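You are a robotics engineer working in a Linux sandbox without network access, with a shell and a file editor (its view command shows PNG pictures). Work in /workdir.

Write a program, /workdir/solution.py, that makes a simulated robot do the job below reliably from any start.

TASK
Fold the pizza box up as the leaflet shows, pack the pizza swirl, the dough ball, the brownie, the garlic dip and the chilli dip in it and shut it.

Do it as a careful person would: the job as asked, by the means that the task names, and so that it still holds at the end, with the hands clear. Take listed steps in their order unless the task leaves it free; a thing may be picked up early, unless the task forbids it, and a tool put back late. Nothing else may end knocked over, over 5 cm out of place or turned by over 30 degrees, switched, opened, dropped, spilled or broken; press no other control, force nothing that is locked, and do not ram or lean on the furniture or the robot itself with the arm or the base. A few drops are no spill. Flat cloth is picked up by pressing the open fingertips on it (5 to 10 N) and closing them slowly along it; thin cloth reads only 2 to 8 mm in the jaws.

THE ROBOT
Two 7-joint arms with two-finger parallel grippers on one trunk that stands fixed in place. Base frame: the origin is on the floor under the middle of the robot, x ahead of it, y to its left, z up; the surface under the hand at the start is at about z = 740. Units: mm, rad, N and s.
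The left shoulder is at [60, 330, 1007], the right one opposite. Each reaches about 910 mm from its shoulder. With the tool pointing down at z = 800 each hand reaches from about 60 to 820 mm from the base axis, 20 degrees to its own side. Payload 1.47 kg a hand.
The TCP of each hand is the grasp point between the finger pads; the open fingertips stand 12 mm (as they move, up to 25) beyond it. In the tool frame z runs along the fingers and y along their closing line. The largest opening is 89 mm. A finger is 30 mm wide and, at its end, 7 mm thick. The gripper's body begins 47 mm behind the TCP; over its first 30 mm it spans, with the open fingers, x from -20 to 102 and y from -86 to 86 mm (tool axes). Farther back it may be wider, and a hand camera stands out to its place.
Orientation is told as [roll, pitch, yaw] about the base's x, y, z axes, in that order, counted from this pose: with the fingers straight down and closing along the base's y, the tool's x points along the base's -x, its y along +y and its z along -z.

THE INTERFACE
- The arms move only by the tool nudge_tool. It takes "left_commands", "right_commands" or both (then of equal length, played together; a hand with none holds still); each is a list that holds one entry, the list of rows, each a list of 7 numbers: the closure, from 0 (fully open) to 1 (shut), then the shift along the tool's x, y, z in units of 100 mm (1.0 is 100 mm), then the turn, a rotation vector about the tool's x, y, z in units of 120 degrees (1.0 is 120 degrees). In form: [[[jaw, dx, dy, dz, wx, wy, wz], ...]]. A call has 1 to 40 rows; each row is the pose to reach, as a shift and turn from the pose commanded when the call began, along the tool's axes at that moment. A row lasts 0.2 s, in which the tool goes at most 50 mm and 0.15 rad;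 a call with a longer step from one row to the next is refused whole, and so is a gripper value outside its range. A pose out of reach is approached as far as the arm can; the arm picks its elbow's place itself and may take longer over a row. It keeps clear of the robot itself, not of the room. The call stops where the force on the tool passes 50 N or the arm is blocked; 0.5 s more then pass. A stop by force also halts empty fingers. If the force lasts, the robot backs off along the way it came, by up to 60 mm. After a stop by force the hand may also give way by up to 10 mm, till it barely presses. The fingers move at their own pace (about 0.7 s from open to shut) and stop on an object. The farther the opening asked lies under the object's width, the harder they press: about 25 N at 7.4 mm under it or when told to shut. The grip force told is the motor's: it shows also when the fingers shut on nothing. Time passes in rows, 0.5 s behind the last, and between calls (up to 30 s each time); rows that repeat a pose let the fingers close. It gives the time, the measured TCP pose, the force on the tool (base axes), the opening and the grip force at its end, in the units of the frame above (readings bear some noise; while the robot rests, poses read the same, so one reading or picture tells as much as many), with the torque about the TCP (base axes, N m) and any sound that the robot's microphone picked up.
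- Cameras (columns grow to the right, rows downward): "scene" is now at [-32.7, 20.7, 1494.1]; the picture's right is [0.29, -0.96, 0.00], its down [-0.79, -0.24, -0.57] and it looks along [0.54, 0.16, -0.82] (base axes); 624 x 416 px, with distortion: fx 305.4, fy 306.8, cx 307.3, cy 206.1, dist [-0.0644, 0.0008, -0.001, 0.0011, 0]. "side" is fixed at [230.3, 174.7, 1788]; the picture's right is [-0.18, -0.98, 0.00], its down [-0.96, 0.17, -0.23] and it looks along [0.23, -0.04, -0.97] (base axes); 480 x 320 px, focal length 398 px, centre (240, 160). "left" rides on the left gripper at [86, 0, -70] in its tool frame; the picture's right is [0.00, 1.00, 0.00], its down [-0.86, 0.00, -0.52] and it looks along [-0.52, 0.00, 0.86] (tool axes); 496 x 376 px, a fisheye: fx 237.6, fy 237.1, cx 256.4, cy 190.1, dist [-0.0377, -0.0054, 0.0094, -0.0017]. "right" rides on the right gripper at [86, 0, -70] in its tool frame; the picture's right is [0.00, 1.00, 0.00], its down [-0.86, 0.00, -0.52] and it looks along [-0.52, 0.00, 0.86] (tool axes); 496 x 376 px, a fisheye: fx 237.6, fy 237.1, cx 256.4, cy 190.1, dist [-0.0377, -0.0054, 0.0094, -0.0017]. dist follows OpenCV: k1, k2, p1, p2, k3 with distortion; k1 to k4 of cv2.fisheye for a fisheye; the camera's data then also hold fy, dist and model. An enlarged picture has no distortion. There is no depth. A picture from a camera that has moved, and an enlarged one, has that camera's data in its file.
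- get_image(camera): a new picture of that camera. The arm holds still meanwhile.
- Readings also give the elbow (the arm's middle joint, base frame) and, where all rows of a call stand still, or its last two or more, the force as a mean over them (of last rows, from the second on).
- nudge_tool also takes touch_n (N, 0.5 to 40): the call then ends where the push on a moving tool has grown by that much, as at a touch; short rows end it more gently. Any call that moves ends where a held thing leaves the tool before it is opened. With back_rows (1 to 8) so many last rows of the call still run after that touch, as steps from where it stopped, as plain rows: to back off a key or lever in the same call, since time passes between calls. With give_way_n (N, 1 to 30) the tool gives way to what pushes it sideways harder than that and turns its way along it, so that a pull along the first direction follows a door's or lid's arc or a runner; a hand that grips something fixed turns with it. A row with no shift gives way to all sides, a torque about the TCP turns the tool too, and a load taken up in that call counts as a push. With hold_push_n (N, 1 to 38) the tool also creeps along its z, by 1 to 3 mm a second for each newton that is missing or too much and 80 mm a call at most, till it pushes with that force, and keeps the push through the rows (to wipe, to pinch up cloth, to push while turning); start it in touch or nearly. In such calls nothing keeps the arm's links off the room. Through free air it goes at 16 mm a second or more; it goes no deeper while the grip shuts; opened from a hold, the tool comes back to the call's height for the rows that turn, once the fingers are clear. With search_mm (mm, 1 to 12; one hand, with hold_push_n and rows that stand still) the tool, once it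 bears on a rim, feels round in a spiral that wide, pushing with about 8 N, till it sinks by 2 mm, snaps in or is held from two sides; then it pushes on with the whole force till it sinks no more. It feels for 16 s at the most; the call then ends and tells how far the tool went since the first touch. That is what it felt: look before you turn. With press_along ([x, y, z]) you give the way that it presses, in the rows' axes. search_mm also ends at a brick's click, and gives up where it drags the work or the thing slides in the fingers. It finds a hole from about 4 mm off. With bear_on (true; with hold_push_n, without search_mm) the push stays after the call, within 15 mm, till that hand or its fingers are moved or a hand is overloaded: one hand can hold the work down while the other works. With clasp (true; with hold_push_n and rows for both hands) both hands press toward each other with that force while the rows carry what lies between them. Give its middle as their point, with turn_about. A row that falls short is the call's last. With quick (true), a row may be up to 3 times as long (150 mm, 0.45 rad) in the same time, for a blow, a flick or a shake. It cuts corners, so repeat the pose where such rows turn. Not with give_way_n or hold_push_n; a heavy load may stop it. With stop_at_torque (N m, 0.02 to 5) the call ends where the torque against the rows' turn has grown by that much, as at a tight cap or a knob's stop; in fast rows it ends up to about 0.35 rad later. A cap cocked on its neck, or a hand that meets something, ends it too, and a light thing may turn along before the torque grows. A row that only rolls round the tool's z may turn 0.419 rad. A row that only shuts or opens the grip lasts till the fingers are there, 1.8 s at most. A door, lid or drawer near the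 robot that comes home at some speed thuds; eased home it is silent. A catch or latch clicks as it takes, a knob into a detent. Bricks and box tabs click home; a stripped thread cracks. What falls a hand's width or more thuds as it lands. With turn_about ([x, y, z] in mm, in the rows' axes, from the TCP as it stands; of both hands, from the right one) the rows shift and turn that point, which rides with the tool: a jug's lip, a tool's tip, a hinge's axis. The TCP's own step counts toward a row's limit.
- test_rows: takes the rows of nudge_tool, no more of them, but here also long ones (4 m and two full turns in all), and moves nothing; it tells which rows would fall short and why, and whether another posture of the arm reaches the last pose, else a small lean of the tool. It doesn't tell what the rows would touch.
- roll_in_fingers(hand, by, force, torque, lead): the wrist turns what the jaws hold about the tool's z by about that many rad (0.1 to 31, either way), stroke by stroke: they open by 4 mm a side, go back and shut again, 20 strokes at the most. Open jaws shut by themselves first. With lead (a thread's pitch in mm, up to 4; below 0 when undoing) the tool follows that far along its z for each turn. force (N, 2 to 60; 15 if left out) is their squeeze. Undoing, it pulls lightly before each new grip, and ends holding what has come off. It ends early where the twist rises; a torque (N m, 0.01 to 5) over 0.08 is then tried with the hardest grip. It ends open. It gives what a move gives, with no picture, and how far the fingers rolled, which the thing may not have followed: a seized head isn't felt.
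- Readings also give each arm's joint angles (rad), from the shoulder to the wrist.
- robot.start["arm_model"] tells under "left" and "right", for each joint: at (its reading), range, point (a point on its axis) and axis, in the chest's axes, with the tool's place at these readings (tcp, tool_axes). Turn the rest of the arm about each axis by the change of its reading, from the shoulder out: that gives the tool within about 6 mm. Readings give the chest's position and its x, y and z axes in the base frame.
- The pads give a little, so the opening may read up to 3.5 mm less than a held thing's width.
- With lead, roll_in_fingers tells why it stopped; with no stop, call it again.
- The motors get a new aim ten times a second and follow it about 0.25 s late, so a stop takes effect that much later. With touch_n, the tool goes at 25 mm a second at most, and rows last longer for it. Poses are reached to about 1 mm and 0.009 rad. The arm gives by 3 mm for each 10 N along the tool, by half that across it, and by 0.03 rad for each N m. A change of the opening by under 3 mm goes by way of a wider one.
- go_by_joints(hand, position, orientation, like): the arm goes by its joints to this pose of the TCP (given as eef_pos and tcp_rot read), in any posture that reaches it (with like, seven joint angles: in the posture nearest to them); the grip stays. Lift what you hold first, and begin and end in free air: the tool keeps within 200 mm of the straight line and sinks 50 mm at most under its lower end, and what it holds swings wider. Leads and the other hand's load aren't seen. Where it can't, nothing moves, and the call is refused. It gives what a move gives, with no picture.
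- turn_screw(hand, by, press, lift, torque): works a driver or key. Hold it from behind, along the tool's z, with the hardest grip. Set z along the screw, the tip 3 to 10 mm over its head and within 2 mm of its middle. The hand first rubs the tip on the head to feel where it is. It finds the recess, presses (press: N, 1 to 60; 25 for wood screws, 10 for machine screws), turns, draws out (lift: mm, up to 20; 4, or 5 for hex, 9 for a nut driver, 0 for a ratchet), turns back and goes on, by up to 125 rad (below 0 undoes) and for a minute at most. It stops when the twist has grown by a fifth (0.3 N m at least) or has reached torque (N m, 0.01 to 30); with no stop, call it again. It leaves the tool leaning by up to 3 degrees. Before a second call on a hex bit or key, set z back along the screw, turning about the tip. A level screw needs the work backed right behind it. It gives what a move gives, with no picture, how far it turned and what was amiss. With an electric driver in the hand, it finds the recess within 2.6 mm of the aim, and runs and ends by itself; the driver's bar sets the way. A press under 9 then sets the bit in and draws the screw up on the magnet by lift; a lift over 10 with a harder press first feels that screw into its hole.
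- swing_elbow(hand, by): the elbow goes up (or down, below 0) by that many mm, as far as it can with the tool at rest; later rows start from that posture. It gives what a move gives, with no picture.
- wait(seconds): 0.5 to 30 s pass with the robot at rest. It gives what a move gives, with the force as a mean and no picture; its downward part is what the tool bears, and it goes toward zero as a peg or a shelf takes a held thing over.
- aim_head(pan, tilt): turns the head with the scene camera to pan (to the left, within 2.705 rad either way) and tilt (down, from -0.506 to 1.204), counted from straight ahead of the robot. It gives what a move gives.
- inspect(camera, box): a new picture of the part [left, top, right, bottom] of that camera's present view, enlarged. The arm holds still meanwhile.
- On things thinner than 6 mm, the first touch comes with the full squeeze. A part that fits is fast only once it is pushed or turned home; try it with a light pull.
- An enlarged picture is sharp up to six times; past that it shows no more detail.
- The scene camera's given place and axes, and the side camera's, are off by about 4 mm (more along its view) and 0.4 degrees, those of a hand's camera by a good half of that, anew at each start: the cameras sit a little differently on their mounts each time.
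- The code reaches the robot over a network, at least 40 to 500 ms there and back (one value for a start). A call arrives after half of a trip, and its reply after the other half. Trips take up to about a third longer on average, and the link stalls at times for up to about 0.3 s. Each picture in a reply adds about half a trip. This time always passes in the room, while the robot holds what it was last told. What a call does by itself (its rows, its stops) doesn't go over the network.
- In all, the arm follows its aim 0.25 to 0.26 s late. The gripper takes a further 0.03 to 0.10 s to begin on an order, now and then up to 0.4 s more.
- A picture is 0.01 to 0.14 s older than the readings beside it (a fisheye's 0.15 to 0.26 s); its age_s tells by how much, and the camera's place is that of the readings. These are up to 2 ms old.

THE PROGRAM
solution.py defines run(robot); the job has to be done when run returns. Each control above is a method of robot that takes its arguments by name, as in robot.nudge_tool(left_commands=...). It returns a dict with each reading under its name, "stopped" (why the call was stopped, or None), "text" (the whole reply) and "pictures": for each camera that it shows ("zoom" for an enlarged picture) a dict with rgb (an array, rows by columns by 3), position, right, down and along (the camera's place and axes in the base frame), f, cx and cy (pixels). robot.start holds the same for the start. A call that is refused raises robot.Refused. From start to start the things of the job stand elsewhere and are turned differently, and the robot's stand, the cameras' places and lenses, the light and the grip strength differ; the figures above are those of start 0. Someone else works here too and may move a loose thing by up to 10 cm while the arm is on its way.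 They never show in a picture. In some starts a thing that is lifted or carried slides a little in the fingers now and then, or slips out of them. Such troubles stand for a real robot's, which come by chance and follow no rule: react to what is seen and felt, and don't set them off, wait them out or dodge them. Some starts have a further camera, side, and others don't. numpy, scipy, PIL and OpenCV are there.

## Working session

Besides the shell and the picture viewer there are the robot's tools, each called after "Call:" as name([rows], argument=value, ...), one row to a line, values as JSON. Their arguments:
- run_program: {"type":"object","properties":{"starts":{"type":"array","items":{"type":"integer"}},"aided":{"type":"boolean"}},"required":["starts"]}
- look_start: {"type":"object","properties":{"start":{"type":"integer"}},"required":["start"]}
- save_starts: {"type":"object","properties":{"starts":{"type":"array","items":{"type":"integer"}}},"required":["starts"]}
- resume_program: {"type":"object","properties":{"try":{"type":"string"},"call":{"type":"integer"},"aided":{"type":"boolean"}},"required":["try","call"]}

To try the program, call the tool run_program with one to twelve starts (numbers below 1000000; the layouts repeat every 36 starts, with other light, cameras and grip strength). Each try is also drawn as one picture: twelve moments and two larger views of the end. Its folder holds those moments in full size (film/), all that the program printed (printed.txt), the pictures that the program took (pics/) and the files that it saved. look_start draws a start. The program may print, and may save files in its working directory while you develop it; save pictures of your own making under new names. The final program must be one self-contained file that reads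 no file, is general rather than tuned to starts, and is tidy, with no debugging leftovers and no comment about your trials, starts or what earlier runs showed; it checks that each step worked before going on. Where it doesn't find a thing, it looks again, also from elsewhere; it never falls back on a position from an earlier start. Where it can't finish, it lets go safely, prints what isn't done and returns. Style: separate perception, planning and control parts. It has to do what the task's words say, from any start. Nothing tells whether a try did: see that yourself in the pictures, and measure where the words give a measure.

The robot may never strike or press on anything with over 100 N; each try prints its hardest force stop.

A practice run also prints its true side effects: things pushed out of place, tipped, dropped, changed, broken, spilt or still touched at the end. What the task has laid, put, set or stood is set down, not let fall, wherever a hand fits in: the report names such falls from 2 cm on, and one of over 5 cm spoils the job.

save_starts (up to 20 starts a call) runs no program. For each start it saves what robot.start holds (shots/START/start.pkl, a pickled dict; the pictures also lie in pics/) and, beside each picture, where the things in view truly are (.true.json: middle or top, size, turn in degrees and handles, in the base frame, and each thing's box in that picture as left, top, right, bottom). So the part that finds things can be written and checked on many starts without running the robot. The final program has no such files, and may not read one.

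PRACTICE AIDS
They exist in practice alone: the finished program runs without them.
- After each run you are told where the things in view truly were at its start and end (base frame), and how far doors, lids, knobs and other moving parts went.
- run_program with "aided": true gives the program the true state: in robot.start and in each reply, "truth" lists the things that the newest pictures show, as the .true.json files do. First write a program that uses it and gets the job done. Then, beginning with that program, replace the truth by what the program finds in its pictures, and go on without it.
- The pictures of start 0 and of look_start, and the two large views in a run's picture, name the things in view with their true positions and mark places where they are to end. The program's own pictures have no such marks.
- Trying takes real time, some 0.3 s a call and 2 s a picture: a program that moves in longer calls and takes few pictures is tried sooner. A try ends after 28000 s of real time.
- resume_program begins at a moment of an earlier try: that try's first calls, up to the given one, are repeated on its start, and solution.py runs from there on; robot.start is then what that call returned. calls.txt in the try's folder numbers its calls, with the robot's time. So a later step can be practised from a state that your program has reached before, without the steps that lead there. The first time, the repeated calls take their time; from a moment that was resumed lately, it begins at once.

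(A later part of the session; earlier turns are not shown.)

```bash
cd /workdir && cat src/p3_ctl.py && cat dev/x_cloth.py && cat dev/wrap.py && cat dev/build.py
```

```text
# =============================================================================================
# Control
# =============================================================================================

class Hands:
    """Moves the arms through poses given in the box frame, and does the moves that go by feel."""

    def __init__(self, robot, arms, eyes):
        self.robot, self.arms, self.eyes = robot, arms, eyes
        self.reading = robot.start
        self.aim = {hand: (*tool_pose(self.reading, hand), self.opening(hand)) for hand in HANDS}
        self.pressing, self.carrying, self.clicks, self.misses = {}, False, 0, 0

    # ---- Readings ----

    def opening(self, hand):
        return float(np.clip(self.reading[f"{hand}_width"], 0, FULL_OPENING))

    def force(self, hand, mean=False):
        force = (mean and self.reading.get(f"{hand}_mean force")) or self.reading[f"{hand}_contact_force"]
        return vec(*force) @ self.eyes.frame.axes

    def free(self):
        return [hand for hand in HANDS if hand not in self.pressing]

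    def give(self, hand):
        axes = self.eyes.frame.axes
        return axes.T @ self.arms[hand].give(self.reading[f"{hand}_joint angles"]) @ axes

    def as_pose(self, hand, tool, pad):
        joints, arm, frame = self.reading[f"{hand}_joint angles"], self.arms[hand], self.eyes.frame
        axes, points, _ = arm.chain(joints)
        away = points[5] - arm.shoulder
        twist = -joints[6] * np.sign(axes[6] @ tool[1][:, 2])
        return tool_to_pose(frame, *tool, pad, np.degrees(np.arctan2(away[1], away[0]) + twist) - 180 - frame.yaw)

    def aimed(self, hand, pad=0.0):
        return self.as_pose(hand, self.aim[hand], pad)

    def measured(self, hand, pad=0.0):
        return self.as_pose(hand, (*tool_pose(self.reading, hand), self.opening(hand)), pad)

    # ---- Plain moves ----

    def rows(self, paths, step):
        """Cuts the hands' paths, played together, into rows of (tcp, rotation, opening)."""
        frame = self.eyes.frame
        last = {hand: self.aimed(hand, path[0][7]) for hand, path in paths.items()}
        rows = []
        for i in range(max(map(len, paths.values()))):
            goal = {hand: path[min(i, len(path) - 1)] for hand, path in paths.items()}
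            changes = [goal[hand] - last[hand] for hand in paths]
            count = int(np.ceil(max(max(np.linalg.norm(d[:3]) / step, abs(d[6]) / max(step, 8),
                                        (abs(d[3]) + np.hypot(*d[4:6])) / 7.5, 0.1) for d in changes)))
            rows += [{hand: pose_to_tool(frame, last[hand] + (goal[hand] - last[hand]) * k / count) for hand in paths}
                     for k in range(1, count + 1)]
            last = goal
        return rows

    def send(self, rows, **options):
        commands = {}
        for hand in rows[0]:
            tcp, rot, _ = self.aim[hand]
            commands[f"{hand}_commands"] = [[
                [float(np.clip(1 - opening / FULL_OPENING, 0, 1)), *((p - tcp) @ rot / 100).tolist(),
                 *(Rotation.from_matrix(rot.T @ r).as_rotvec() / np.radians(120)).tolist()]
                for p, r, opening in (row[hand] for row in rows)]]
        self.reading = self.eyes.reading = self.robot.nudge_tool(**commands, **options)
        self.clicks += sum(text.count("click") for text in self.reading["text"].split("\n") if text.startswith("heard"))
        self.aim.update(rows[-1])
        stopped = self.reading["stopped"]
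        if stopped and ("left the tool" in stopped or "as much as was asked" in stopped):
            for hand in self.pressing.keys() - rows[0].keys():
                load = self.pressing[hand]
                self.take_aim(hand, loaded=True)
                self.press(hand, 0.6 * load)
                self.press(hand, load)
        return stopped

    def take_aim(self, hand, loaded=False):
        """Sets the hand's aim from its reading, where the robot has changed it or the two have drifted apart."""
        tcp, rot = tool_pose(self.reading, hand)
        if loaded:
            tcp = tcp - self.eyes.frame.axes @ self.give(hand) @ self.force(hand)
        self.aim[hand] = (tcp, rot, self.aim[hand][2])

    def move(self, step=40.0, rest=0, touch=None, **paths):
        """Plays paths (left=[poses], right=[poses]) at `step` mm a row, then `rest` still rows.

        With `touch` (N) the move ends where the hand meets something; the result tells whether it did.
        """
        rows = self.rows(paths, step)
        rows += rows[-1:] * rest
        while rows:
            count = next((i for i, row in enumerate(rows) if i == 40 or any(
                np.trace(self.aim[h][1].T @ row[h][1]) < -0.7 for h in paths)), len(rows))
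            stopped = self.send(rows[:count], **({"touch_n": touch} if touch else {}))
            if stopped:
                row = re.search(r"row (\d+)", stopped)
                count = min(int(row.group(1)), count) if row else count
                self.aim.update(rows[count - 1])
                touched = "as much as was asked" in stopped
                for hand in paths:
                    self.take_aim(hand, loaded=touched)
                if touched:
                    return True
                if "left the tool" not in stopped:
                    raise Trouble(stopped)
                if self.carrying:
                    self.carrying = False
                    raise Trouble("it has slipped out of the fingers")
                if count < len(rows):
                    self.move(step=step, **{h: [self.as_pose(h, rows[count - 1][h], 0)] for h in paths})
            else:
                self.check_arrival(paths)
            rows = rows[count:]
        return False

    def check_arrival(self, hands):
        for hand in hands:
            tcp, rot = tool_pose(self.reading, hand)
            miss, load = np.linalg.norm(tcp - self.aim[hand][0]), np.linalg.norm(self.force(hand))
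            short = re.search(f"{hand} hand out of reach.*", self.reading["text"])
            if short and miss > 4 + load:
                self.misses += "other arm" not in short.group(0)
                self.take_aim(hand)
                raise OutOfReach(short.group(0))
            if load < 1.6 and (miss > 1.5 or Rotation.from_matrix(rot.T @ self.aim[hand][1]).magnitude() > 0.015):
                self.take_aim(hand)

    def wait(self, seconds):
        self.reading = self.eyes.reading = self.robot.wait(seconds=seconds)

    def mind_elbows(self, leeway=70):
        """Swings up the elbow of a free arm that has drifted sideways, and keeps the left one from drifting to a near wall."""
        for hand in self.free():
            if abs(self.elbow_offset(hand)) > leeway:
                self.reading = self.eyes.reading = self.robot.swing_elbow(hand=hand, by=200)
                self.take_aim(hand)
        room, arm, joints = self.eyes.room, self.arms["left"], self.reading["left_joint angles"]
        if room and room.wall - arm.shoulder[1] < 250 and 0.3 < joints[2] < 1.5 and self.measured("left")[2] > 80:
            tcp, rot, _ = self.aim["left"]
            with suppress(self.robot.Refused):
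                self.reading = self.eyes.reading = self.robot.go_by_joints(
                    hand="left", position=tcp.tolist(), like=arm.unrolled(joints).tolist(),
                    orientation=Rotation.from_matrix(rot @ TOOL_DOWN).as_euler("xyz").tolist())
                self.take_aim("left")

    def elbow_offset(self, hand):
        """How far the elbow stands to the left of the upright plane through shoulder and wrist."""
        arm = self.arms[hand]
        points = arm.chain(self.reading[f"{hand}_joint angles"])[1] - arm.shoulder
        return points[3] @ unit(np.cross(Z, points[5]))

    def travel(self, height=90.0, **goals):
        """Goes up to a safe height, across, and down to the goals."""
        paths = {}
        for hand, goal in goals.items():
            start = self.aimed(hand, goal[7])
            paths[hand] = [changed(start, height=max(start[2], height)), changed(goal, height=max(goal[2], height)), goal]
        self.move(**paths)
        if goals.get("left", Z)[2] > 65:
            self.mind_elbows()

    # ---- Moves by feel ----

    def push(self, hand, path, direction, force, rest, **options):
        """Plays a path while the tool creeps along `direction` so as to keep pushing with `force`."""
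        rows = self.rows({hand: path}, 20)
        along = self.eyes.frame.axes @ direction @ self.aim[hand][1]
        stopped = self.send(rows + rows[-1:] * rest, hold_push_n=float(force), press_along=along.tolist(), **options)
        self.take_aim(hand, loaded=not stopped)
        if stopped and "left the tool" not in stopped:
            raise Trouble(stopped)

    def touch_down(self, hand, spot):
        self.move(**{hand: [changed(spot, shift=8 * Z)]})
        self.pressing[hand] = 3 * Z
        if not self.move(step=2, touch=3, **{hand: [changed(spot, shift=-7 * Z)]}):
            raise Trouble("the fingertips found nothing to press on")

    def bear(self, hand, load):
        """Makes the fingertips bear `load`: the aim goes as far past what they touch as the arm yields."""
        missing = load * min(1, MOST_YIELD / np.linalg.norm(self.give(hand) @ load)) - self.force(hand, mean=True)
        if np.linalg.norm(missing) > 2.5:
            self.move(step=5, rest=3, **{hand: [changed(self.aimed(hand), shift=-self.give(hand) @ missing)]})

    def press(self, hand, load):
        self.pressing[hand] = load
        self.bear(hand, load)

    def hold_down(self, hand, spot, load):
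        if hand not in self.pressing:
            self.touch_down(hand, spot)
            self.press(hand, 0.6 * load)
        self.press(hand, load)
        self.press(hand, load)

    def let_go(self, *hands):
        """Takes the push off along the way that the arm has yielded, so that the card stays put."""
        spots = {hand: changed(self.aimed(hand), self.measured(hand)[:3]) for hand in hands if hand in self.pressing}
        self.pressing = {hand: load for hand, load in self.pressing.items() if hand not in hands}
        if spots:
            self.move(step=6, **{hand: [spot, changed(spot, shift=9 * Z)] for hand, spot in spots.items()})

    def back_out(self, hand):
        """Draws a hand out of whatever it was doing: back along its fingers, then up."""
        now = self.measured(hand)
        if now[2] < 95:
            loose = changed(now, opening=max(now[6] + 12, 50) if 2 < now[6] < 70 else now[6])
            back = changed(loose, body_of(loose, -30 * Z))
            with suppress(OutOfReach):
                self.move(step=10, **{hand: [loose, back, changed(back, height=max(back[2], 110))]})

    def drag(self, goal, force=13):
        """Slides the flat card to `goal` under the fingertips."""
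        frame, paths = self.eyes.frame, {}
        self.move(**{hand: [changed(spot, shift=20 * Z)] for hand, spot in DRAG_SPOTS.items()})
        for hand, spot in DRAG_SPOTS.items():
            self.touch_down(hand, spot)
        for hand, spot in DRAG_SPOTS.items():
            path = slide_path(spot, frame, goal, 5 + 0.05 * frame.gap(goal))
            push = self.give(hand) @ (force * Z)
            pull = self.give(hand) @ (0.3 * force * unit(path[-1][:3] - spot[:3]))
            paths[hand] = [changed(spot, shift=-push)] * 2 + [changed(p, shift=pull - push) for p in path]
        self.move(step=8, rest=1, **paths)
        self.let_go(*HANDS)
        self.move(**{hand: [changed(self.aimed(hand), height=100)] for hand in HANDS})

    def tug(self, goal, force):
        """The right hand makes for a point, pulling with `force` at the most. Tells whether it got there."""
        gaps = [np.inf, np.inf]
        while True:
            way = goal - self.measured("right")[:3]
            gaps.append(np.linalg.norm(way))
            if gaps[-1] < 22 or gaps[-1] > gaps[-3] - 6:
                return gaps[-1] < 22
            self.push("right", [self.aimed("right")], unit(way), force, int(np.clip(gaps[-1] / force, 2, 8)))

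    def draw_cloth(self, start, end):
        """The right hand pinches up a cloth, draws it along and lets go. Where it catches, it is worked to the sides."""
        self.travel(right=changed(start, height=60))
        self.move(step=4, touch=7, right=[changed(start, height=-2)])
        pinched = changed(start, height=26, opening=0)
        try:
            self.move(step=8, rest=3, right=[changed(self.measured("right"), opening=0)])
            self.move(step=10, right=[pinched])
            for side in (0, 1, -1):
                if side:
                    self.move(step=10, right=[changed(pinched, shift=(40 * side, 30, 18))])
                    self.tug(pinched[:3] + (150 * side, -30, 18), 5)
                if self.tug(end[:3] + 26 * Z, 12):
                    break
            else:
                self.move(step=10, right=[pinched])
                raise Trouble("the cloth is caught on the card")
            self.move(step=10, right=[changed(end, height=18, opening=0)])
        finally:
            self.move(step=10, right=[changed(self.aimed("right"), opening=60)])
        self.move(step=15, right=[changed(end, height=110, opening=60)])

    def pull(self, goal):
        """Slides the box to `goal` by its front wall."""
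        self.move(step=15, left=[changed(PULL_GRIP, opening=36)])
        self.move(step=8, rest=2, left=[PULL_GRIP])
        path = slide_path(PULL_GRIP, self.eyes.frame, goal)
        self.move(step=8, rest=1, left=path)
        self.move(step=15, left=[changed(path[-1], opening=36), changed(path[-1], height=100, opening=36)])

    def lift_edge(self, crease, angles, force, overhangs):
        """Lifts a panel off the table by friction: a pad presses on its cut edge and follows its arc.

        Gives the last angle at which the edge was on the pad, or None if no edge was met.
        """
        hand, out, length = crease.hand, crease.out, crease.length
        start = crease.beside(6, -1.5, 15) if overhangs else crease.beside(6, 0.7, 6)
        self.travel(**{hand: changed(start, shift=2 * out + 9 * Z)})
        self.move(step=3, rest=2, **{hand: [changed(start, shift=-self.give(hand) @ (3 * Z))]})
        for _ in range(0 if overhangs else 2):
            self.bear(hand, 3 * Z)
        creep = unit(np.minimum(-self.give(hand) @ out, vec(np.inf, np.inf, 0)))
        self.push(hand, [self.aimed(hand, start[7])], creep, -creep @ (force * out + 0.45 * force * Z), 11)
        flat = self.measured(hand, start[7])[:3]
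        short = (flat - crease.hinge) @ out - length
        if short > 6:
            raise Trouble(f"the pad does not get to the {crease.name}'s edge")
        if short < -8 or self.force(hand) @ out < 0.4 * force:
            return None

        def arc(goal):
            """The pad's place and the panel's angle now, and the way from there to the angle `goal`."""
            point = self.measured(hand, start[7])[:3]
            arm = point - flat + length * out
            now = np.degrees(np.arctan2(arm[2], arm @ out))
            return now, [(s, point + length * (crease.along(now + (goal - now) * s) - crease.along(now)))
                         for s in (0.25, 0.5, 0.75, 1)]

        for before, angle in zip((0, *angles), angles):
            now, way = arc(angle)
            load = force * crease.along(angle) - min(250, 14 * angle) / length * crease.along(angle + 90)
            self.take_aim(hand)
            spring = self.give(hand) @ (self.force(hand) - load)
            self.push(hand, [changed(start, p + spring * s) for s, p in way], -crease.along((angle + now) / 2), force, 2)
            if self.force(hand) @ crease.along(angle) < 0.3 * force:
                return before
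        spring = self.give(hand) @ self.force(hand)
        path = [changed(start, p - (1 - s) * spring) for s, p in arc(angles[-1] - 22)[1]]
        self.move(**{hand: path + [changed(path[-1], shift=15 * out)]})
        return angles[-1]

    def bend_over(self, crease, angle):
        """Gets a pad under a lifted panel, bends it to `angle` and keeps it there."""
        hand, end = crease.hand, crease.behind(angle)
        self.move(step=8, **{hand: [crease.beside(9, 5)]})
        self.move(step=8, rest=2, **{hand: [crease.beside(-4, 5)] + crease.sweep(30, angle)})
        for _ in range(round(crease.seconds / 1.7)):
            miss = (end - self.measured(hand, end[7]))[:3] * (np.linalg.norm(self.force(hand)) < 18)
            miss *= 0.8 * min(1, 6 / max(np.linalg.norm(miss), 0.1))
            self.move(rest=5, **{hand: [changed(self.aimed(hand, end[7]), shift=miss)]})
        clear = crease.hinge + 35 * crease.out
        self.move(step=15, **{hand: crease.sweep(angle, 70) + [crease.pad_at(clear + 45 * Z), crease.pad_at(clear + 90 * Z, 12)]})

    def grip(self, spot, width):
        """The left hand closes step by step till it holds something gently. Tells whether it does."""
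        for squeeze in (5.5, 10, 14.5):
            self.move(step=5, rest=4, left=[changed(spot, opening=width - squeeze)])
            if self.reading["left_finger_force"] > 7:
                self.carrying = True
                break
        return self.carrying

    def set_down(self):
        """Lowers what the left hand carries till it stands, lets go of it and rises."""
        with suppress(Trouble):
            self.move(step=3, touch=2, left=[changed(self.aimed("left"), height=1)])
        self.carrying = False
        down = self.measured("left")
        self.move(step=3, rest=2, left=[changed(down, shift=0.5 * Z, opening=down[6] + 8)])
        self.move(step=15, left=[changed(self.aimed("left"), height=CARRY_HEIGHT)])

_tug=Hands.tug
def tug(self,goal,force):
    ok=_tug(self,goal,force); print('   tug',goal,force,ok,self.measured('right')[:3],self.force('right'),self.opening('right')); return ok
Hands.tug=tug
_park=Job.park_cloths
def park_cloths(self):
    H,E=self.hands,self.eyes; tiles=[]
    def pic(tag):
        E.view('scene')
        v=E.close_up(E.frame.to_base([(-90,-270,0),(150,-270,0),(150,-450,0),(-90,-450,0)]))
        t=cv2.resize(v.data['rgb'],(450,300))[...,::-1].copy(); cv2.putText(t,tag,(5,20),0,.7,(0,255,0),2); tiles.append(t)
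        cv2.imwrite('tiles.png',np.hstack(tiles))
        print('  PIC',tag,{k:[round(x) for x in v['centre']] for k,v in self.robot.T.items() if 'cloth' in k or 'towel' in k or k=='pizza box'},self.robot.angles())
    o=max(E.room.on_blank,key=len)
    if o[:,1].max()<-330:
        _park(self); pic('parked')
        self.make_room([s.needs for s in self.steps() if s.needs]); pic('slid')
        self.return_cloths(); pic('back'); return
    tip=o[o[:,1]>o[:,1].max()-25].mean(0); print('tip',tip)
    start=pose((min(tip[0],45),min(tip[1]-18,-325),0),-270,opening=70)
    H.travel(right=CLEAR_OF_LID); H.travel(left=changed(LID_BY_LEFT.spot,shift=(0,15,40)))
    H.travel(right=changed(start, height=60))
    H.move(step=4, touch=5, right=[changed(start, height=0)])
    H.move(step=8, rest=3, right=[changed(H.measured("right"), opening=0)])
    H.move(step=10, right=[changed(start, height=14, opening=0)]); pic('pinched %.1f'%H.opening('right'))
    H.hold_down('left',LID_BY_LEFT.spot,16*Z)
    for goal,f in (((tip[0],-345,230),14),((tip[0],-345,230),24),((tip[0]+120,-335,200),22),((tip[0]-120,-335,200),22),((tip[0],-480,170),26)):
        ok=H.tug(vec(*goal),f); pic('%s %s %s'%(np.round(goal),f,ok))
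        if ok: break
    H.move(step=10, right=[changed(start,(30,-440,30),opening=0)] if ok else [changed(start,height=26,opening=0)])
    H.move(step=10, right=[changed(H.aimed("right"), opening=60)])
    H.move(right=[changed(H.aimed("right"), height=110)])
    self.release()
Job.park_cloths=park_cloths
ATTEMPTS=1


# ================= development wrapper =================
import pickle, base64, zlib, traceback, time as _time
np.set_printoptions(precision=1, suppress=True, linewidth=220)
SHORT={'left side':'Fs','right side':'Ns','left front ear':'Ffe','right front ear':'Nfe','left back ear':'Fbe','right back ear':'Nbe','front wall':'f1','wall top':'f2','inner wall':'f3','back wall':'k1','lid':'k2','lid flap':'k3','left lid wing':'Fw','right lid wing':'Nw'}
_print=print; _out=open('out.txt','w')
def print(*a):
    import re
    _out.write(re.sub(r'np\.\w+\(([^()]*)\)',r'\1',' '.join(map(str,a)))+'\n'); _out.flush()
    if str(a[0]).startswith(('FAILED','END')): _print(*a)
    if str(a[0]).startswith('Trying'): _print(a[0][16:110])
class Spy:
    def __init__(s, robot, n=0):
        s._r=robot; s.n=n; s.start=robot.start; s.Refused=robot.Refused; s.T={}; s.job=None; s.log=open('calls_log.txt','w'); s.t=robot.start['t']; s.note(robot.start)
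    def note(s,r):
        s.t=r.get('t',s.t)
        for t in r.get('truth') or []: s.T[t['name'].replace('pizza box ','')]=t
    def angles(s):
        return ' '.join('%s=%.0f'%(v,s.T[k]['now']) for k,v in SHORT.items() if k in s.T and abs(s.T[k]['now'])>.7)
    def __getattr__(s,name):
        f=getattr(s._r,name)
        def call(**k):
            try: r=f(**k)
            except s.Refused as e:
                print('REFUSED',name,e); raise
            s.n+=1; s.note(r)
            if name in('nudge_tool','wait','go_by_joints','swing_elbow'):
                who=traceback.extract_stack()[:-1]; who='>'.join(f.name for f in who if f.name not in('run','send','<lambda>','<module>','<genexpr>','_run_module_as_main','_run_code','run_path','_run_module_code','move'))[-60:]
                o='%d t=%.0f %s'%(s.n,s.t,who)
                if s.job:
                    H=s.job.hands; old=H.reading; H.reading=r
                    for h in HANDS:
                        if h+'_commands' in k or h in H.pressing:
                            m=H.measured(h); o+=' | %s%s n%d %s y%.0f l%s w%.1f F%s'%(h[0].upper(),'' if h+'_commands' in k else '(still)',len(k.get(h+'_commands',[[]])[0]),m[:3],m[3],m[4:6].round(),m[6],H.force(h))+' e%d,%d,%d'%tuple(r[h+'_elbow'])
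                    H.reading=old
                notes=[l for l in r['text'].split('\n') if any(w in l for w in('out of reach','heard','leant','stopped','short'))]
                o+=' '+s.angles() if r.get('truth') else ''
                s.log.write(o+''.join('\n      ! '+l[:260] for l in notes)+'\n'); s.log.flush()
                for l in notes:
                    if 'out of reach' in l or 'leant' in l or 'thud' in l: print('   !!',s.n,who[-30:],l[:200])
            return r
        return call
_locate=Eyes.locate; LOOKS=[]
def locate(self,*a,**k):
    old=self.frame; v=_locate(self,*a,**k); s=self.robot; f=self.frame; b=s.T.get('pizza box')
    o='  look#%d t=%.0f %s moved %s'%(s.n,s.t,vec(f.x,f.y,f.yaw) if v else 'FAILED',vec(f.x-old.x,f.y-old.y,f.yaw-old.yaw))
    if b: o+=' err %s tilt %s %s'%(vec(f.x-b['centre'][0],f.y-b['centre'][1],wrap(f.yaw-b['yaw']-180)),b['tilt'],s.angles())
    print(o); s.log.write(o+'\n')
    import hashlib,copy
    LOOKS.append(dict(n=s.n,reading={k:x for k,x in self.reading.items() if k!='pictures'},frame=(f.x,f.y,f.yaw),angles=dict(self.angles),firm=list(self.firm),mounts=copy.deepcopy(self.mounts),truth=copy.deepcopy(s.T),
        views=[(x.camera,hashlib.md5(np.ascontiguousarray(x.data['rgb']).tobytes()).hexdigest()) for x in v or []]))
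    pickle.dump(LOOKS,open('looks.pkl','wb'))
    return v
Eyes.locate=locate
_calibrate=Eyes.calibrate; SURVEYS=[]
def calibrate(self,views):
    ok=_calibrate(self,views); s=self.robot
    SURVEYS.append(dict(views=[dict(v.__dict__,rgb=None,warmth=None) for v in views],frame=(self.frame.x,self.frame.y,self.frame.yaw),room=self.room and self.room.__dict__,tints=self.tints))
    pickle.dump(SURVEYS,open('survey.pkl','wb'))
    print('   survey',ok,vec(*SURVEYS[-1]['frame']),self.room and (self.room.wall,self.room.edge,[len(x) for x in self.room.on_blank]),{k:[round(x) for x in v['centre']] for k,v in s.T.items() if 'cloth' in k or 'towel' in k})
    return ok
Eyes.calibrate=calibrate
def snapshot(job,spy,i):
    e,h=job.eyes,job.hands
    plain=lambda o,skip:{k:v for k,v in o.__dict__.items() if k not in skip}
    d=dict(step=i,n=spy.n,arms={k:a.__dict__ for k,a in job.arms.items()},eyes=plain(e,('robot','arms','frame','room','scene','reading')),frame=(e.frame.x,e.frame.y,e.frame.yaw),room=e.room and e.room.__dict__,
           hands=plain(h,('robot','arms','eyes','reading')),holding=next((k for k,v in globals().items() if v is job.holding and isinstance(v,Hold)),None),sightings={k:tuple(v) for k,v in job.sightings.items()},job=plain(job,('robot','arms','eyes','hands','sightings','holding')),reading={k:v for k,v in h.reading.items() if k not in('pictures',)})
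    open('state_%d.bin'%i,'wb').write(zlib.compress(pickle.dumps(d)))
def run(robot):
    st=STATE and min((pickle.loads(zlib.decompress(base64.b64decode(x))) for x in STATE),key=lambda d:abs(d['reading']['t']-robot.start['t']))
    if st and isinstance(st['hands']['pressing'],set): st['hands']['pressing']={h:33*Z for h in st['hands']['pressing']}
    spy=Spy(robot,st['n'] if st else 0); first=0
    if st:
        class A(ArmModel):
            def __init__(s,start,hand): s.__dict__.update(st['arms'][hand])
        globals()['ArmModel']=A; spy.start=st['reading']
    job=Job(spy); spy.job=job
    if st:
        first=st['step']; job.eyes.__dict__.update(st['eyes']); job.eyes.frame=Frame(*st['frame']); job.hands.__dict__.update(st['hands']); job.__dict__.update(st['job']); job.holding=globals().get(st['holding']); job.sightings={k:Sighting(*v) for k,v in st['sightings'].items()}
        job.eyes.room=Room.__new__(Room); job.eyes.room.__dict__=st['room']; job.eyes.view('scene')
    t0=_time.time()
    try:
        steps=job.steps()
        for i,step in enumerate(steps):
            if i<first: continue
            if i>first or not st: snapshot(job,spy,i)
            if first<STOP<=i: break
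            print('== %d %s (call %d, t=%.0f, real %.0f)'%(i,step.words,spy.n,spy.t,_time.time()-t0)); spy.log.write('== %d %s\n'%(i,step.words))
            job.perform(step,steps[i+1:])
        print('END t=%.0f'%spy.t,spy.angles())
    except Exception as e:
        print('FAILED call',spy.n,repr(e)[:300],'@',' > '.join('%s:%d'%(f.name,f.lineno) for f in traceback.extract_tb(e.__traceback__)[1:]),spy.angles())
        for c in('scene','left','right'): job.eyes.view(c)
        with suppress(Trouble): job.back_out()
"""build.py [stop=N] [from=RUN:STEP] [final] [extra=FILE]"""
import sys,base64,pickle,zlib,glob
a=dict((x.split('=')+[1])[:2] for x in sys.argv[1:])
src=''.join(open(f'/workdir/src/{n}.py').read() for n in('p0_model','p1_see','p2_plan','p3_ctl','p4_job'))
if 'final' not in a:
    st=None
    if 'from' in a:
        st=[]
        for item in a['from'].split(','):
            r,k=item.split(':'); f=f'/workdir/runs/{r}/state_{k}.bin'; b=open(f,'rb').read(); st.append(base64.b64encode(b).decode())
            print(f,'resume at call',pickle.loads(zlib.decompress(b))['n'])
    src+=open('/workdir/dev/wrap.py').read()+f'\nSTOP={a.get("stop",99)}\nSTATE={st!r}\n'
    if 'extra' in a: src+=open(a['extra']).read()
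open('/workdir/solution.py','w').write(src); compile(src,'s','exec'); print(len(src.split('\n')),'lines')
```

```bash
cd /workdir && cat src/p2_plan.py
```

```text
# =============================================================================================
# Planning
# =============================================================================================

def pose(point, yaw, lean=(0, 0), opening=0.0, pad=0.0):
    """A hand's pose in the box frame, as one array that can be interpolated.

    `point` is the middle between the fingertips or, with `pad` at +-1, the end of one finger's pad.
    `lean` is a level vector: the way and the angle by which the back of the hand leans.
    """
    return np.r_[point, yaw, lean[:2], opening, pad].astype(float)


def pad_pose(point, out, yaw, lean, opening):
    """The pad of the finger on the side `out` ends at `point`, and the hand leans that way."""
    return pose(point, yaw, lean * out, opening, np.sign(out @ turn(Z, yaw) @ Y))


def changed(original, point=None, shift=(0, 0, 0), height=None, opening=None):
    new = original.copy()
    new[:3] = np.add(original[:3] if point is None else point, shift)
    new[2] = new[2] if height is None else height
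    new[6] = new[6] if opening is None else opening
    return new


def pose_to_tool(frame, p):
    rot = frame.axes @ turn(vec(-p[5], p[4], 0), 1) @ turn(Z, p[3]) @ TOOL_DOWN
    return frame.to_base(p[:3]) - rot @ vec(0, p[7] * p[6] / 2, finger_reach(p[6])), rot, p[6]


def tool_to_pose(frame, tcp, rot, opening, pad, yaw_near):
    back = -frame.axes.T @ rot[:, 2]
    lean = np.degrees(np.arccos(np.clip(back[2], -1, 1))) * unit(back[:2])
    upright = turn(vec(lean[1], -lean[0], 0), 1) @ frame.axes.T @ rot @ TOOL_DOWN
    point = frame.from_base(tcp + rot @ vec(0, pad * opening / 2, finger_reach(opening)))
    return pose(point, wrap(np.degrees(np.arctan2(upright[1, 0], upright[0, 0])), yaw_near), lean, opening, pad)


def body_of(p, part):
    """Where a point of the hand is, given in tool axes from between the fingertips."""
    return p[:3] + turn(vec(-p[5], p[4], 0), 1) @ turn(Z, p[3]) @ TOOL_DOWN @ (part - vec(0, p[7] * p[6] / 2, 0))


def line(a, b):
    return np.linspace(a, b, int(np.linalg.norm(np.subtract(a, b)) / 15) + 2)


def upright(angle):
    return Y * cos(angle) + Z * sin(angle)


# ---- Holding the card down -------------------------------------------------------------------

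Hold = namedtuple("Hold", "hand spot force aside")

BACK_HINGE = PANELS["back wall"].hinge
CLEAR_OF_LID = pose((0, -430, 190), -180, (0, -10))

FLOOR_BY_RIGHT = Hold("right", pose((-48, 0, CARD), 0, (-18, 0)), 32, pose((135, 0, 100), -90, opening=40))
FLOOR_BY_LEFT = Hold("left", pose((45, -50, CARD), -180, (18, 0)), 32, pose((-135, -50, 100), -90, opening=40))
TRAY_BY_RIGHT = Hold("right", pose((-10, -30, CARD), 0, (-15, -10)), 34, pose((135, -40, 95), -180))
TRAY_BY_LEFT = Hold("left", pose((0, 45, CARD), -180, (0, 18)), 24, pose((-60, -200, 130), -90))
BLANK_BY_LEFT = Hold("left", pose((0, -115, CARD), -180, (0, 18)), 34, CLEAR_OF_LID)
LID_BY_LEFT = Hold("left", pose((0, -245, CARD), -180, (0, 30)), 35, CLEAR_OF_LID)


def lid_arc(angles):
    """The holding fingertips on the lid, when that and the back wall stand at these angles."""
    return [changed(LID_BY_LEFT.spot, BACK_HINGE + 148.5 * upright(180 - a) + 2 * upright(90 - a)) for a in angles]


# ---- Folding a panel that lies flat ----------------------------------------------------------

FOLD_OPENING = 40.0


class Crease:
    """How one hand folds a panel: the card springs back by about a third, so it is bent well past its place.

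    It is kept at `over` for `seconds`, and has to stay at `least`.
    """

    def __init__(self, name, hold, yaw, over=90, seconds=0, least=0, depth=10, hinge=None, length=None, lean=20):
        panel = PANELS[name]
        self.name, self.hold, self.hand, self.yaw = name, hold, OTHER[hold.hand], yaw
        self.over, self.seconds, self.least = over, seconds, least
        self.depth, self.lean, self.out = depth, lean, panel.out
        self.hinge = panel.hinge * (1, 1, 0) if hinge is None else vec(*hinge, 0)
        self.length = length or panel.length

    def along(self, angle):
        return self.out * cos(angle) + Z * sin(angle)

    def pad_at(self, point, lean=None):
        return pad_pose(point, self.out, self.yaw, self.lean if lean is None else lean, FOLD_OPENING)

    def beside(self, gap, height, lean=None):
        return self.pad_at(self.hinge + self.out * (self.length + gap) + height * Z, lean)

    def behind(self, angle):
        """The pad behind the panel when that stands at this angle."""
        lean = max(self.lean, min(20, angle / 7))
        contact = max(angle, 90 - lean)
        edge = self.hinge + CARD / 2 * Z + self.length * self.along(angle)
        return self.pad_at(edge - self.depth * self.along(contact) + CARD / 2 * self.along(contact - 90), lean)

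    def sweep(self, start, end):
        return [self.behind(a) for a in np.linspace(start, end, int(abs(end - start) / 9) + 2)]


FAR_SIDE = Crease("far side", FLOOR_BY_RIGHT, -90, over=154, seconds=10, least=50, depth=12)
NEAR_SIDE = Crease("near side", FLOOR_BY_LEFT, -90, over=154, seconds=10, least=50, depth=12, hinge=(-91.5, -50))
INNER_WALL = Crease("inner wall", TRAY_BY_RIGHT, -180, hinge=(0, 151), length=55.7)
BACK_WALL = Crease("back wall", TRAY_BY_LEFT, -180, over=110, depth=20, length=276, lean=45)
NEAR_WING = Crease("near wing", LID_BY_LEFT, -270, over=164, seconds=5, least=50, lean=13)
FAR_WING = Crease("far wing", LID_BY_LEFT, -270, over=164, seconds=5, least=50)
FLAP = Crease("flap", LID_BY_LEFT, -180, over=100, seconds=2, least=20)

EARS = {"near back ear": TRAY_BY_LEFT, "far back ear": TRAY_BY_LEFT,
        "far front ear": TRAY_BY_RIGHT, "near front ear": TRAY_BY_RIGHT}


def ear_path(name):
    """Shut fingers sweep an ear of a standing side wall far in: the way down to it, in, and out again."""
    side, end = 1 if "far" in name else -1, 1 if "front" in name else -1

    def behind(angle, gap=0.0, height=14):
        along, normal = vec(-side * sin(angle), end * cos(angle), 0), vec(side * cos(angle), end * sin(angle), 0)
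        point = vec(92 * side, 93.3 * end, height) + 35 * along + normal * (gap + 1.5 + np.abs(normal) @ (15, 11, 0))
        lean = 8 if name == "near front ear" else 10 * side * np.clip(angle / 90, 0, 1)
        return pose(point, -180 if end > 0 else 0, (lean, 8 * end))

    return ([behind(-50, 9, 85), behind(-50, 9)],
            [behind(a) for a in list(range(-45, 0, 15)) + list(range(0, 156, 5))],
            [behind(a) for a in range(155, 69, -10)] + [behind(70, 25), behind(70, 25, 85)])


# ---- The double front wall -------------------------------------------------------------------

def on_inner_wall(front, top, inner, distance):
    """A point of the inner wall's outer face, at these angles of the three creases."""
    total = front + top + inner
    return (PANELS["front wall"].hinge + 53 * upright(front) + 6.8 * upright(front + top)
            + distance * upright(total) + CARD / 2 * upright(total - 90))


def front_pose(point, opening, lean):
    return pad_pose(point, Y, -180, lean, opening)


def front_raise_path():
    """One pad goes under the lifted inner wall and creases the front wall upright: the way under, up and off."""
    under = [front_pose((0, 214, 7), 40, 20), front_pose((0, 196, 7), 40, 20)]
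    up = [front_pose(on_inner_wall(a, 12, 22, 28), 40, 35 - a / 7) for a in range(10, 91, 10)]
    away = [front_pose(on_inner_wall(a, 12, 22, 28), 40, 22) for a in range(90, 39, -10)]
    return under, up, away + [front_pose((0, 195, 78), 46, 25), front_pose((25, 220, 75), 46, 28)]


def front_roll_path():
    """The outer pad stays at the front wall while the inner fingertip rolls the inner wall over the ears."""
    def stage(front, top, inner, distance, lean, opening=None):
        tip = on_inner_wall(front, top, inner, distance) + 48 * X
        opening = opening or (97.5 - tip[1]) / cos(lean)
        return front_pose(tip + opening * upright(-lean), opening, lean)

    return ([front_pose((48, 220, 75), 46, 28), front_pose((48, 212, 46), 46, 30)]
            + [stage(a, 13, 10, 26, lean, 46) for a, lean in ((50, 48), (60, 55), (75, 55), (85, 55))],
            [stage(90, *s) for s in ((28, 17, 26, 55, 44), (40, 19, 26, 46, 42), (50, 20, 27, 38), (62, 21, 29, 30),
                                     (73, 22, 33, 22), (83, 25, 38, 14), (88, 32, 42, 8), (88, 47, 44, 3), (88, 66, 45, 0))])


FRONT_SQUEEZING = [front_pose((48, 98.5, 13), 33, 0), front_pose((48, 98.5, 15), 22, 0), front_pose((48, 98.5, 22), 6.5, 0)]
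ROUND_FRONT_WALL = pose((48, 93.3, 22), -180, (15, 0), 6.5)
ON_FRONT_WALL = pose((-52, 90, 57), -90, (-10, -18))


# ---- Packing ---------------------------------------------------------------------------------

SLOTS = {"brownie": (0, 32), "pizza swirl": (33, -35), "dough ball": (-33, -35),
         "garlic dip": (-52, 32), "chilli dip": (52, 32)}
CARRY_HEIGHT = 76.0
TRAY_WALLS = np.concatenate([line((-92, 92 * s, 0), (92, 92 * s, 0)) for s in (-1, 1)]
                            + [line((92 * s, -92, 0), (92 * s, 92, 0)) for s in (-1, 1)])

Grasp = namedtuple("Grasp", "yaw tilt width")


def gripping(point, yaw, tilt, opening):
    """A pose that is tilted about the line along which the fingers close."""
    return pose(point, yaw, tilt * turn(Z, yaw) @ X, opening)


def choose_grasp(name, sighting, frame, shoulder, obstacles, wall):
    """A grasp in base axes, within reach here and over the box, clear of the wall and of these (point, radius) obstacles."""
    food, away = FOODS[name], sighting.point - shoulder
    natural = np.degrees(np.arctan2(away[1], away[0])) - 180
    turns = [(natural + a, food.length) for a in range(-130, 131, 10)]
    if name == "brownie":
        turns = [(wrap(sighting.yaw + a, natural), food.length if a % 180 else food.width) for a in range(0, 360, 90)]

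    def cost(grasp):
        p = gripping(sighting.point * (1, 1, 0), grasp.yaw, grasp.tilt, grasp.width + 20)
        fingers = [body_of(p, vec(x, s * (grasp.width / 2 + 16), 0)) for s in (-1, 1) for x in (-12, 12)]
        gap = min([np.linalg.norm((f - point)[:2]) - radius for f in fingers for point, radius in obstacles] + [15])
        to_wall = min(wall - body_of(p, part)[1] - radius for part, radius in HAND_PARTS)
        at_slot = frame.to_base(body_of(gripping((*SLOTS[name], 0), -180, grasp.tilt, grasp.width), WRIST))
        span, slot_span = (np.linalg.norm((wrist - shoulder)[:2]) for wrist in (body_of(p, WRIST), at_slot))
        to_side = 70 - SLOTS[name][0] * np.sign(-grasp.tilt) - abs(grasp.tilt)
        lacking = sum(max(0, -room) for room in (to_wall - 8, REACH - 20 - span, span - NEAREST, REACH - slot_span,
                                                 slot_span - NEAREST - 30, to_side, 150 - abs(grasp.yaw - natural)))
        return 30 * lacking - 10 * gap + 0.2 * abs(grasp.yaw - natural) + 2 * abs(grasp.tilt)

    return min((Grasp(yaw, tilt, width) for yaw, width in turns for tilt in range(-36, 37, 4)), key=cost)


def fits_in_box(name, x, y, contents):
    """Whether a food that lies there is on the box's floor and leaves room for the lid's wings and flap."""
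    radius = FOODS[name].length / 2
    return (max(abs(x), y, -y - 12) + radius < 82
            and all(np.hypot(x - u, y - v) > radius + FOODS[n].width / 2 - 9 for n, (u, v) in contents.items()))


def choose_slot(name, contents):
    """The place nearest to the food's own slot at which it and the fingers keep clear of what is in the box."""
    radius = FOODS[name].length / 2
    x, y = np.mgrid[-52:53, -50:46]
    cost = 0.1 * np.hypot(x - SLOTS[name][0], y - SLOTS[name][1]) + 9 * np.maximum(abs(x) + radius - 76, 0)
    for other, (u, v) in contents.items():
        from_body = np.hypot(x - u, y - v) - radius
        from_fingers = np.hypot(np.maximum(abs(x - u) - 15, 0), np.maximum(abs(abs(y - v) - radius - 6) - 6, 0))
        cost += np.maximum(FOODS[other].width / 2 + 3 - np.minimum(from_body, from_fingers), 0)
    return vec(x.flat[np.argmin(cost)], y.flat[np.argmin(cost)])


# ---- Shutting --------------------------------------------------------------------------------

LID_HINGE = BACK_HINGE + 53 * Z
SHUT_HEIGHT = 56.0


def shut_fingers_on(point, normal, lean):
    """The right hand's shut fingers, leaning back, against a panel's face at `point`."""
    back, side = upright(90 + lean), upright(lean)
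    stand_off = max(abs(half * side @ normal) - k * back @ normal for k, half in ((0, 6.5), (8.5, 13)))
    return pad_pose(point + normal * (CARD / 2 + stand_off), -Y, -180, lean, 0)


def under_lid(angle):
    return shut_fingers_on(BACK_HINGE + 222 * upright(180 - angle), upright(270 - angle), min(60, 15 + 2 * angle))


def on_lid(slope, distance, opening, lean):
    """The right hand's upper finger on the lid; as it opens, the lower finger gets behind the back wall."""
    point, normal = LID_HINGE + distance * upright(slope), upright(slope + 90)
    if opening == 0:
        return shut_fingers_on(point, normal, lean)
    point = point + normal * (CARD / 2 + 7 * max(0, sin(slope - lean))) - opening * upright(lean)
    return pad_pose(point, -Y, -180, lean, opening)


def on_flap(slope, angle, distance, lean):
    """The left hand's lower pad on the flap."""
    point = LID_HINGE + 183.3 * upright(slope) + distance * upright(slope - angle)
    return front_pose(point + CARD / 2 * upright(slope - angle + 90), 30, lean)


def on_lid_end(height, opening, lean):
    """The left hand's upper fingertip on the lid, near the flap."""
    return front_pose(vec(0, 66, height) + opening * upright(-lean), opening, lean)


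BEFORE_FRONT_WALL = pose((0, 120, 38), -180, (0, 60))
LID_LOWERING = [on_lid(*s) for s in ((78, 162, 0, 60), (65, 150, 0, 55), (55, 140, 0, 48), (47, 128, 20, 42),
                                     (40, 105, 60, 34), (33, 82, 85, 28), (25, 71, 83, 37))]
OFF_LID = [pad_pose((0, -125, 45), -Y, -180, 37, 85), pad_pose((0, -220, 160), -Y, -180, 20, 85)]
FLAP_TUCKING = [on_flap(*s) for s in ((25, 70, 23, 50), (23, 90, 23, 50), (21, 110, 23, 55), (18, 124, 23, 60),
                                      (14, 125, 21, 60), (11, 123, 20, 60))]
LID_PRESSING = [on_lid_end(*s) for s in ((90, 27, 60), (83, 24, 60), (79, 28, 38), (76, 36, 20), (72, 52, 12))]


# ---- Where the box has to lie ----------------------------------------------------------------

Needs = namedtuple("Needs", "clear borne off_edge wrists hold")

TRAY = ["floor", "back wall", "lid", "flap", "far wing", "near wing"]
DRAG_SPOTS = {"left": pose((0, 122, CARD), -180, (0, 15)), "right": pose((0, -123, CARD), -180, (0, -8))}
PULL_GRIP = pose((0, 93.3, 22), -180, opening=5)


def needs_of(panels, hold, poses, clear=(), borne=(), off_edge=()):
    """What a step asks of the box's place.

    These `panels` and the `clear` points keep off other things, the `borne` points lie over the table,
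    the `off_edge` points lie well on or well off it, and the hands reach these `poses` and can press for the `hold`.
    """
    rim = np.concatenate([PANELS[name].rim + 4 * PANELS[name].normal for name in panels])
    rim = np.r_[rim[flat_depth(Frame(), rim) < 0][::6], line((-100, 105, 0), (100, 105, 0))]
    within = np.mgrid[-60:61:60, -330:91:60, 0:1].reshape(3, -1).T
    wrists = {hand: np.array([body_of(p, WRIST) for p in poses.get(hand, []) + [hold.spot] * (hand == hold.hand)])
              for hand in HANDS}
    borne = np.vstack([(-60, 90, 0), (-60, -90, 0), hold.spot[:3] - 20 * X, *borne])
    return Needs(np.vstack([rim, within, *clear]), borne, np.reshape(off_edge, (-1, 3)), wrists, hold)


def crease_needs(crease, panels, room, breadth=45):
    """For folding a panel: the hand wants `room` beyond its edge, over this `breadth` to either side."""
    edge, across = crease.hinge + crease.length * crease.out, np.cross(Z, crease.out)
    beyond = edge + room * crease.out
    return needs_of(panels, crease.hold, {crease.hand: [crease.beside(9, 5), crease.behind(crease.over)]},
                    [line(beyond - breadth * across, beyond + breadth * across)],
                    off_edge=line(edge - 15 * across, edge + 15 * across))


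def ear_needs(name):
    hold, (down, inward, _) = EARS[name], ear_path(name)
    around = [down[1][:3] + 40 * turn(Z, a) @ X for a in range(0, 360, 45)] + [body_of(down[1], 70 * X)]
    return needs_of(PANELS, hold, {OTHER[hold.hand]: down + inward[::6]}, around)


def front_needs():
    catch, roll = front_roll_path()
    return needs_of(PANELS, TRAY_BY_RIGHT, {"left": [INNER_WALL.beside(9, 5)] + catch + roll[::2], "right": [ON_FRONT_WALL]},
                    [line((-25, 235, 0), (25, 235, 0))], [ON_FRONT_WALL[:3] - 15 * X])


def packing_needs():
    over_near_slot = pose((-52, 32, 0), -180, (-15, 0))
    return needs_of(TRAY, TRAY_BY_LEFT, {"left": FLAP_TUCKING + [BEFORE_FRONT_WALL, over_near_slot],
                                         "right": LID_LOWERING + [under_lid(20), under_lid(90)]},
                    [line((-40, 150, 0), (40, 150, 0))], [(-100, 96, 0), (-100, -96, 0)])


def leeway(room, arms, needs, origins, yaw, misses):
    """For boxes at these origins, the least room in mm that any of the needs has to spare.

    Each of the `misses`, poses that a hand has failed to reach, asks for more to spare in reach.
    """
    def at(points):
        return origins[:, None] + points @ turn(Z, yaw).T

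    from_edge = room.inland(at(needs.off_edge))
    spare = [np.minimum(gap, 3 * gap + 14) for gap in (room.clearance(at(needs.clear)), room.inland(at(needs.borne)))]
    spare.append(np.maximum(from_edge - 22, -10 - from_edge))
    lever = np.linalg.norm((at(needs.hold.spot[:3]) - arms[needs.hold.hand].shoulder)[..., :2], axis=-1)
    spare.append(0.3 * (FIRM_REACH - lever))
    for hand, wrists in needs.wrists.items():
        wrists = at(wrists)
        own, other = (np.linalg.norm((wrists - arms[h].shoulder)[..., :2], axis=-1) for h in (hand, OTHER[hand]))
        reach = np.min([REACH - own, own - NEAREST, other - 185, wrists[..., 0] - 155], 0)
        spare += [(reach - 50 * misses) / (1 + misses), room.wall - 72 - wrists[..., 1]]
    return np.concatenate(spare, axis=1).min(1, initial=3 * (16 - abs(yaw)))


def choose_place(room, arms, needs, now, misses):
    """The place that serves the longest run of steps with these needs, with the most to spare."""
    origins = table_grid(np.arange(300, 660, 5.0), np.arange(-20, 340, 5.0), 0).reshape(-1, 3)
    yaws = np.arange(-12, 13, 4)
    score = -0.1 * yaws[:, None] ** 2 - 0.03 * np.linalg.norm(origins - now.origin, axis=1)
    score += 0.3 * np.minimum(room.inland(origins) - 160, 0)
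    serves = np.ones(score.shape, bool)
    for need in needs:
        spare = np.array([leeway(room, arms, need, origins, yaw, misses) for yaw in yaws])
        serves &= spare > min(1, spare.max() - 4)
        if not serves.any():
            break
        score += serves * (200 + np.minimum(spare, 15))
    i, j = np.unravel_index(np.argmax(score), score.shape)
    return Frame(*origins[j, :2], yaws[i])


CLOTH_SLACK = 100.0


def cloth_pulls(room, frame):
    """For each cloth on the lid, in base axes: where to pinch it beside the card, and where to draw that to and back to.

    The pinch runs ahead of the rest of the cloth, so it is drawn back to somewhat short of where it was.
    """
    spots = np.mgrid[-190:191:4, -420:-340:3, 0:1].reshape(3, -1).T
    swept = spots[:, None] + line((-45, 0, 0), (45, 0, 0))
    cost = 1000 * (flat_depth(Frame(), swept + 20 * Y).max(1) > 0) - 50 * (room.clearance(frame.to_base(swept)) < 0).mean(1)
    pulls = []
    for overlap in sorted(room.on_blank, key=len, reverse=True):
        spot = spots[np.argmin(cost + np.linalg.norm(spots - overlap.mean(0), axis=1))]
        pull = [pose(frame.to_base(spot - way * Y) * (1, 1, 0), frame.yaw - 270, opening=80)
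                for way in (0, overlap[:, 1].max() - spot[1] + CLOTH_SLACK, 40)]
        if len(overlap) > 5 and overlap[:, 1].max() < -260 and all(np.linalg.norm(pull[0] - p[0]) > 100 for p in pulls):
            pulls.append(pull)
    return pulls


def slide_path(grip, frame, goal, overshoot=0.0):
    """The poses of a hand that stays on its spot of the box while the box goes to the goal, and `overshoot` mm on."""
    path, gap = [], frame.gap(goal)
    for share in np.linspace(0, 1 + overshoot / gap, int(gap / 20) + 2)[1:]:
        swing = share * wrap(goal.yaw - frame.yaw)
        stage = Frame(frame.x + share * (goal.x - frame.x), frame.y + share * (goal.y - frame.y), frame.yaw + swing)
        path.append(pose(frame.from_base(stage.to_base(grip[:3])), grip[3] + swing, turn(Z, swing)[:2, :2] @ grip[4:6], grip[6]))
    return path
```

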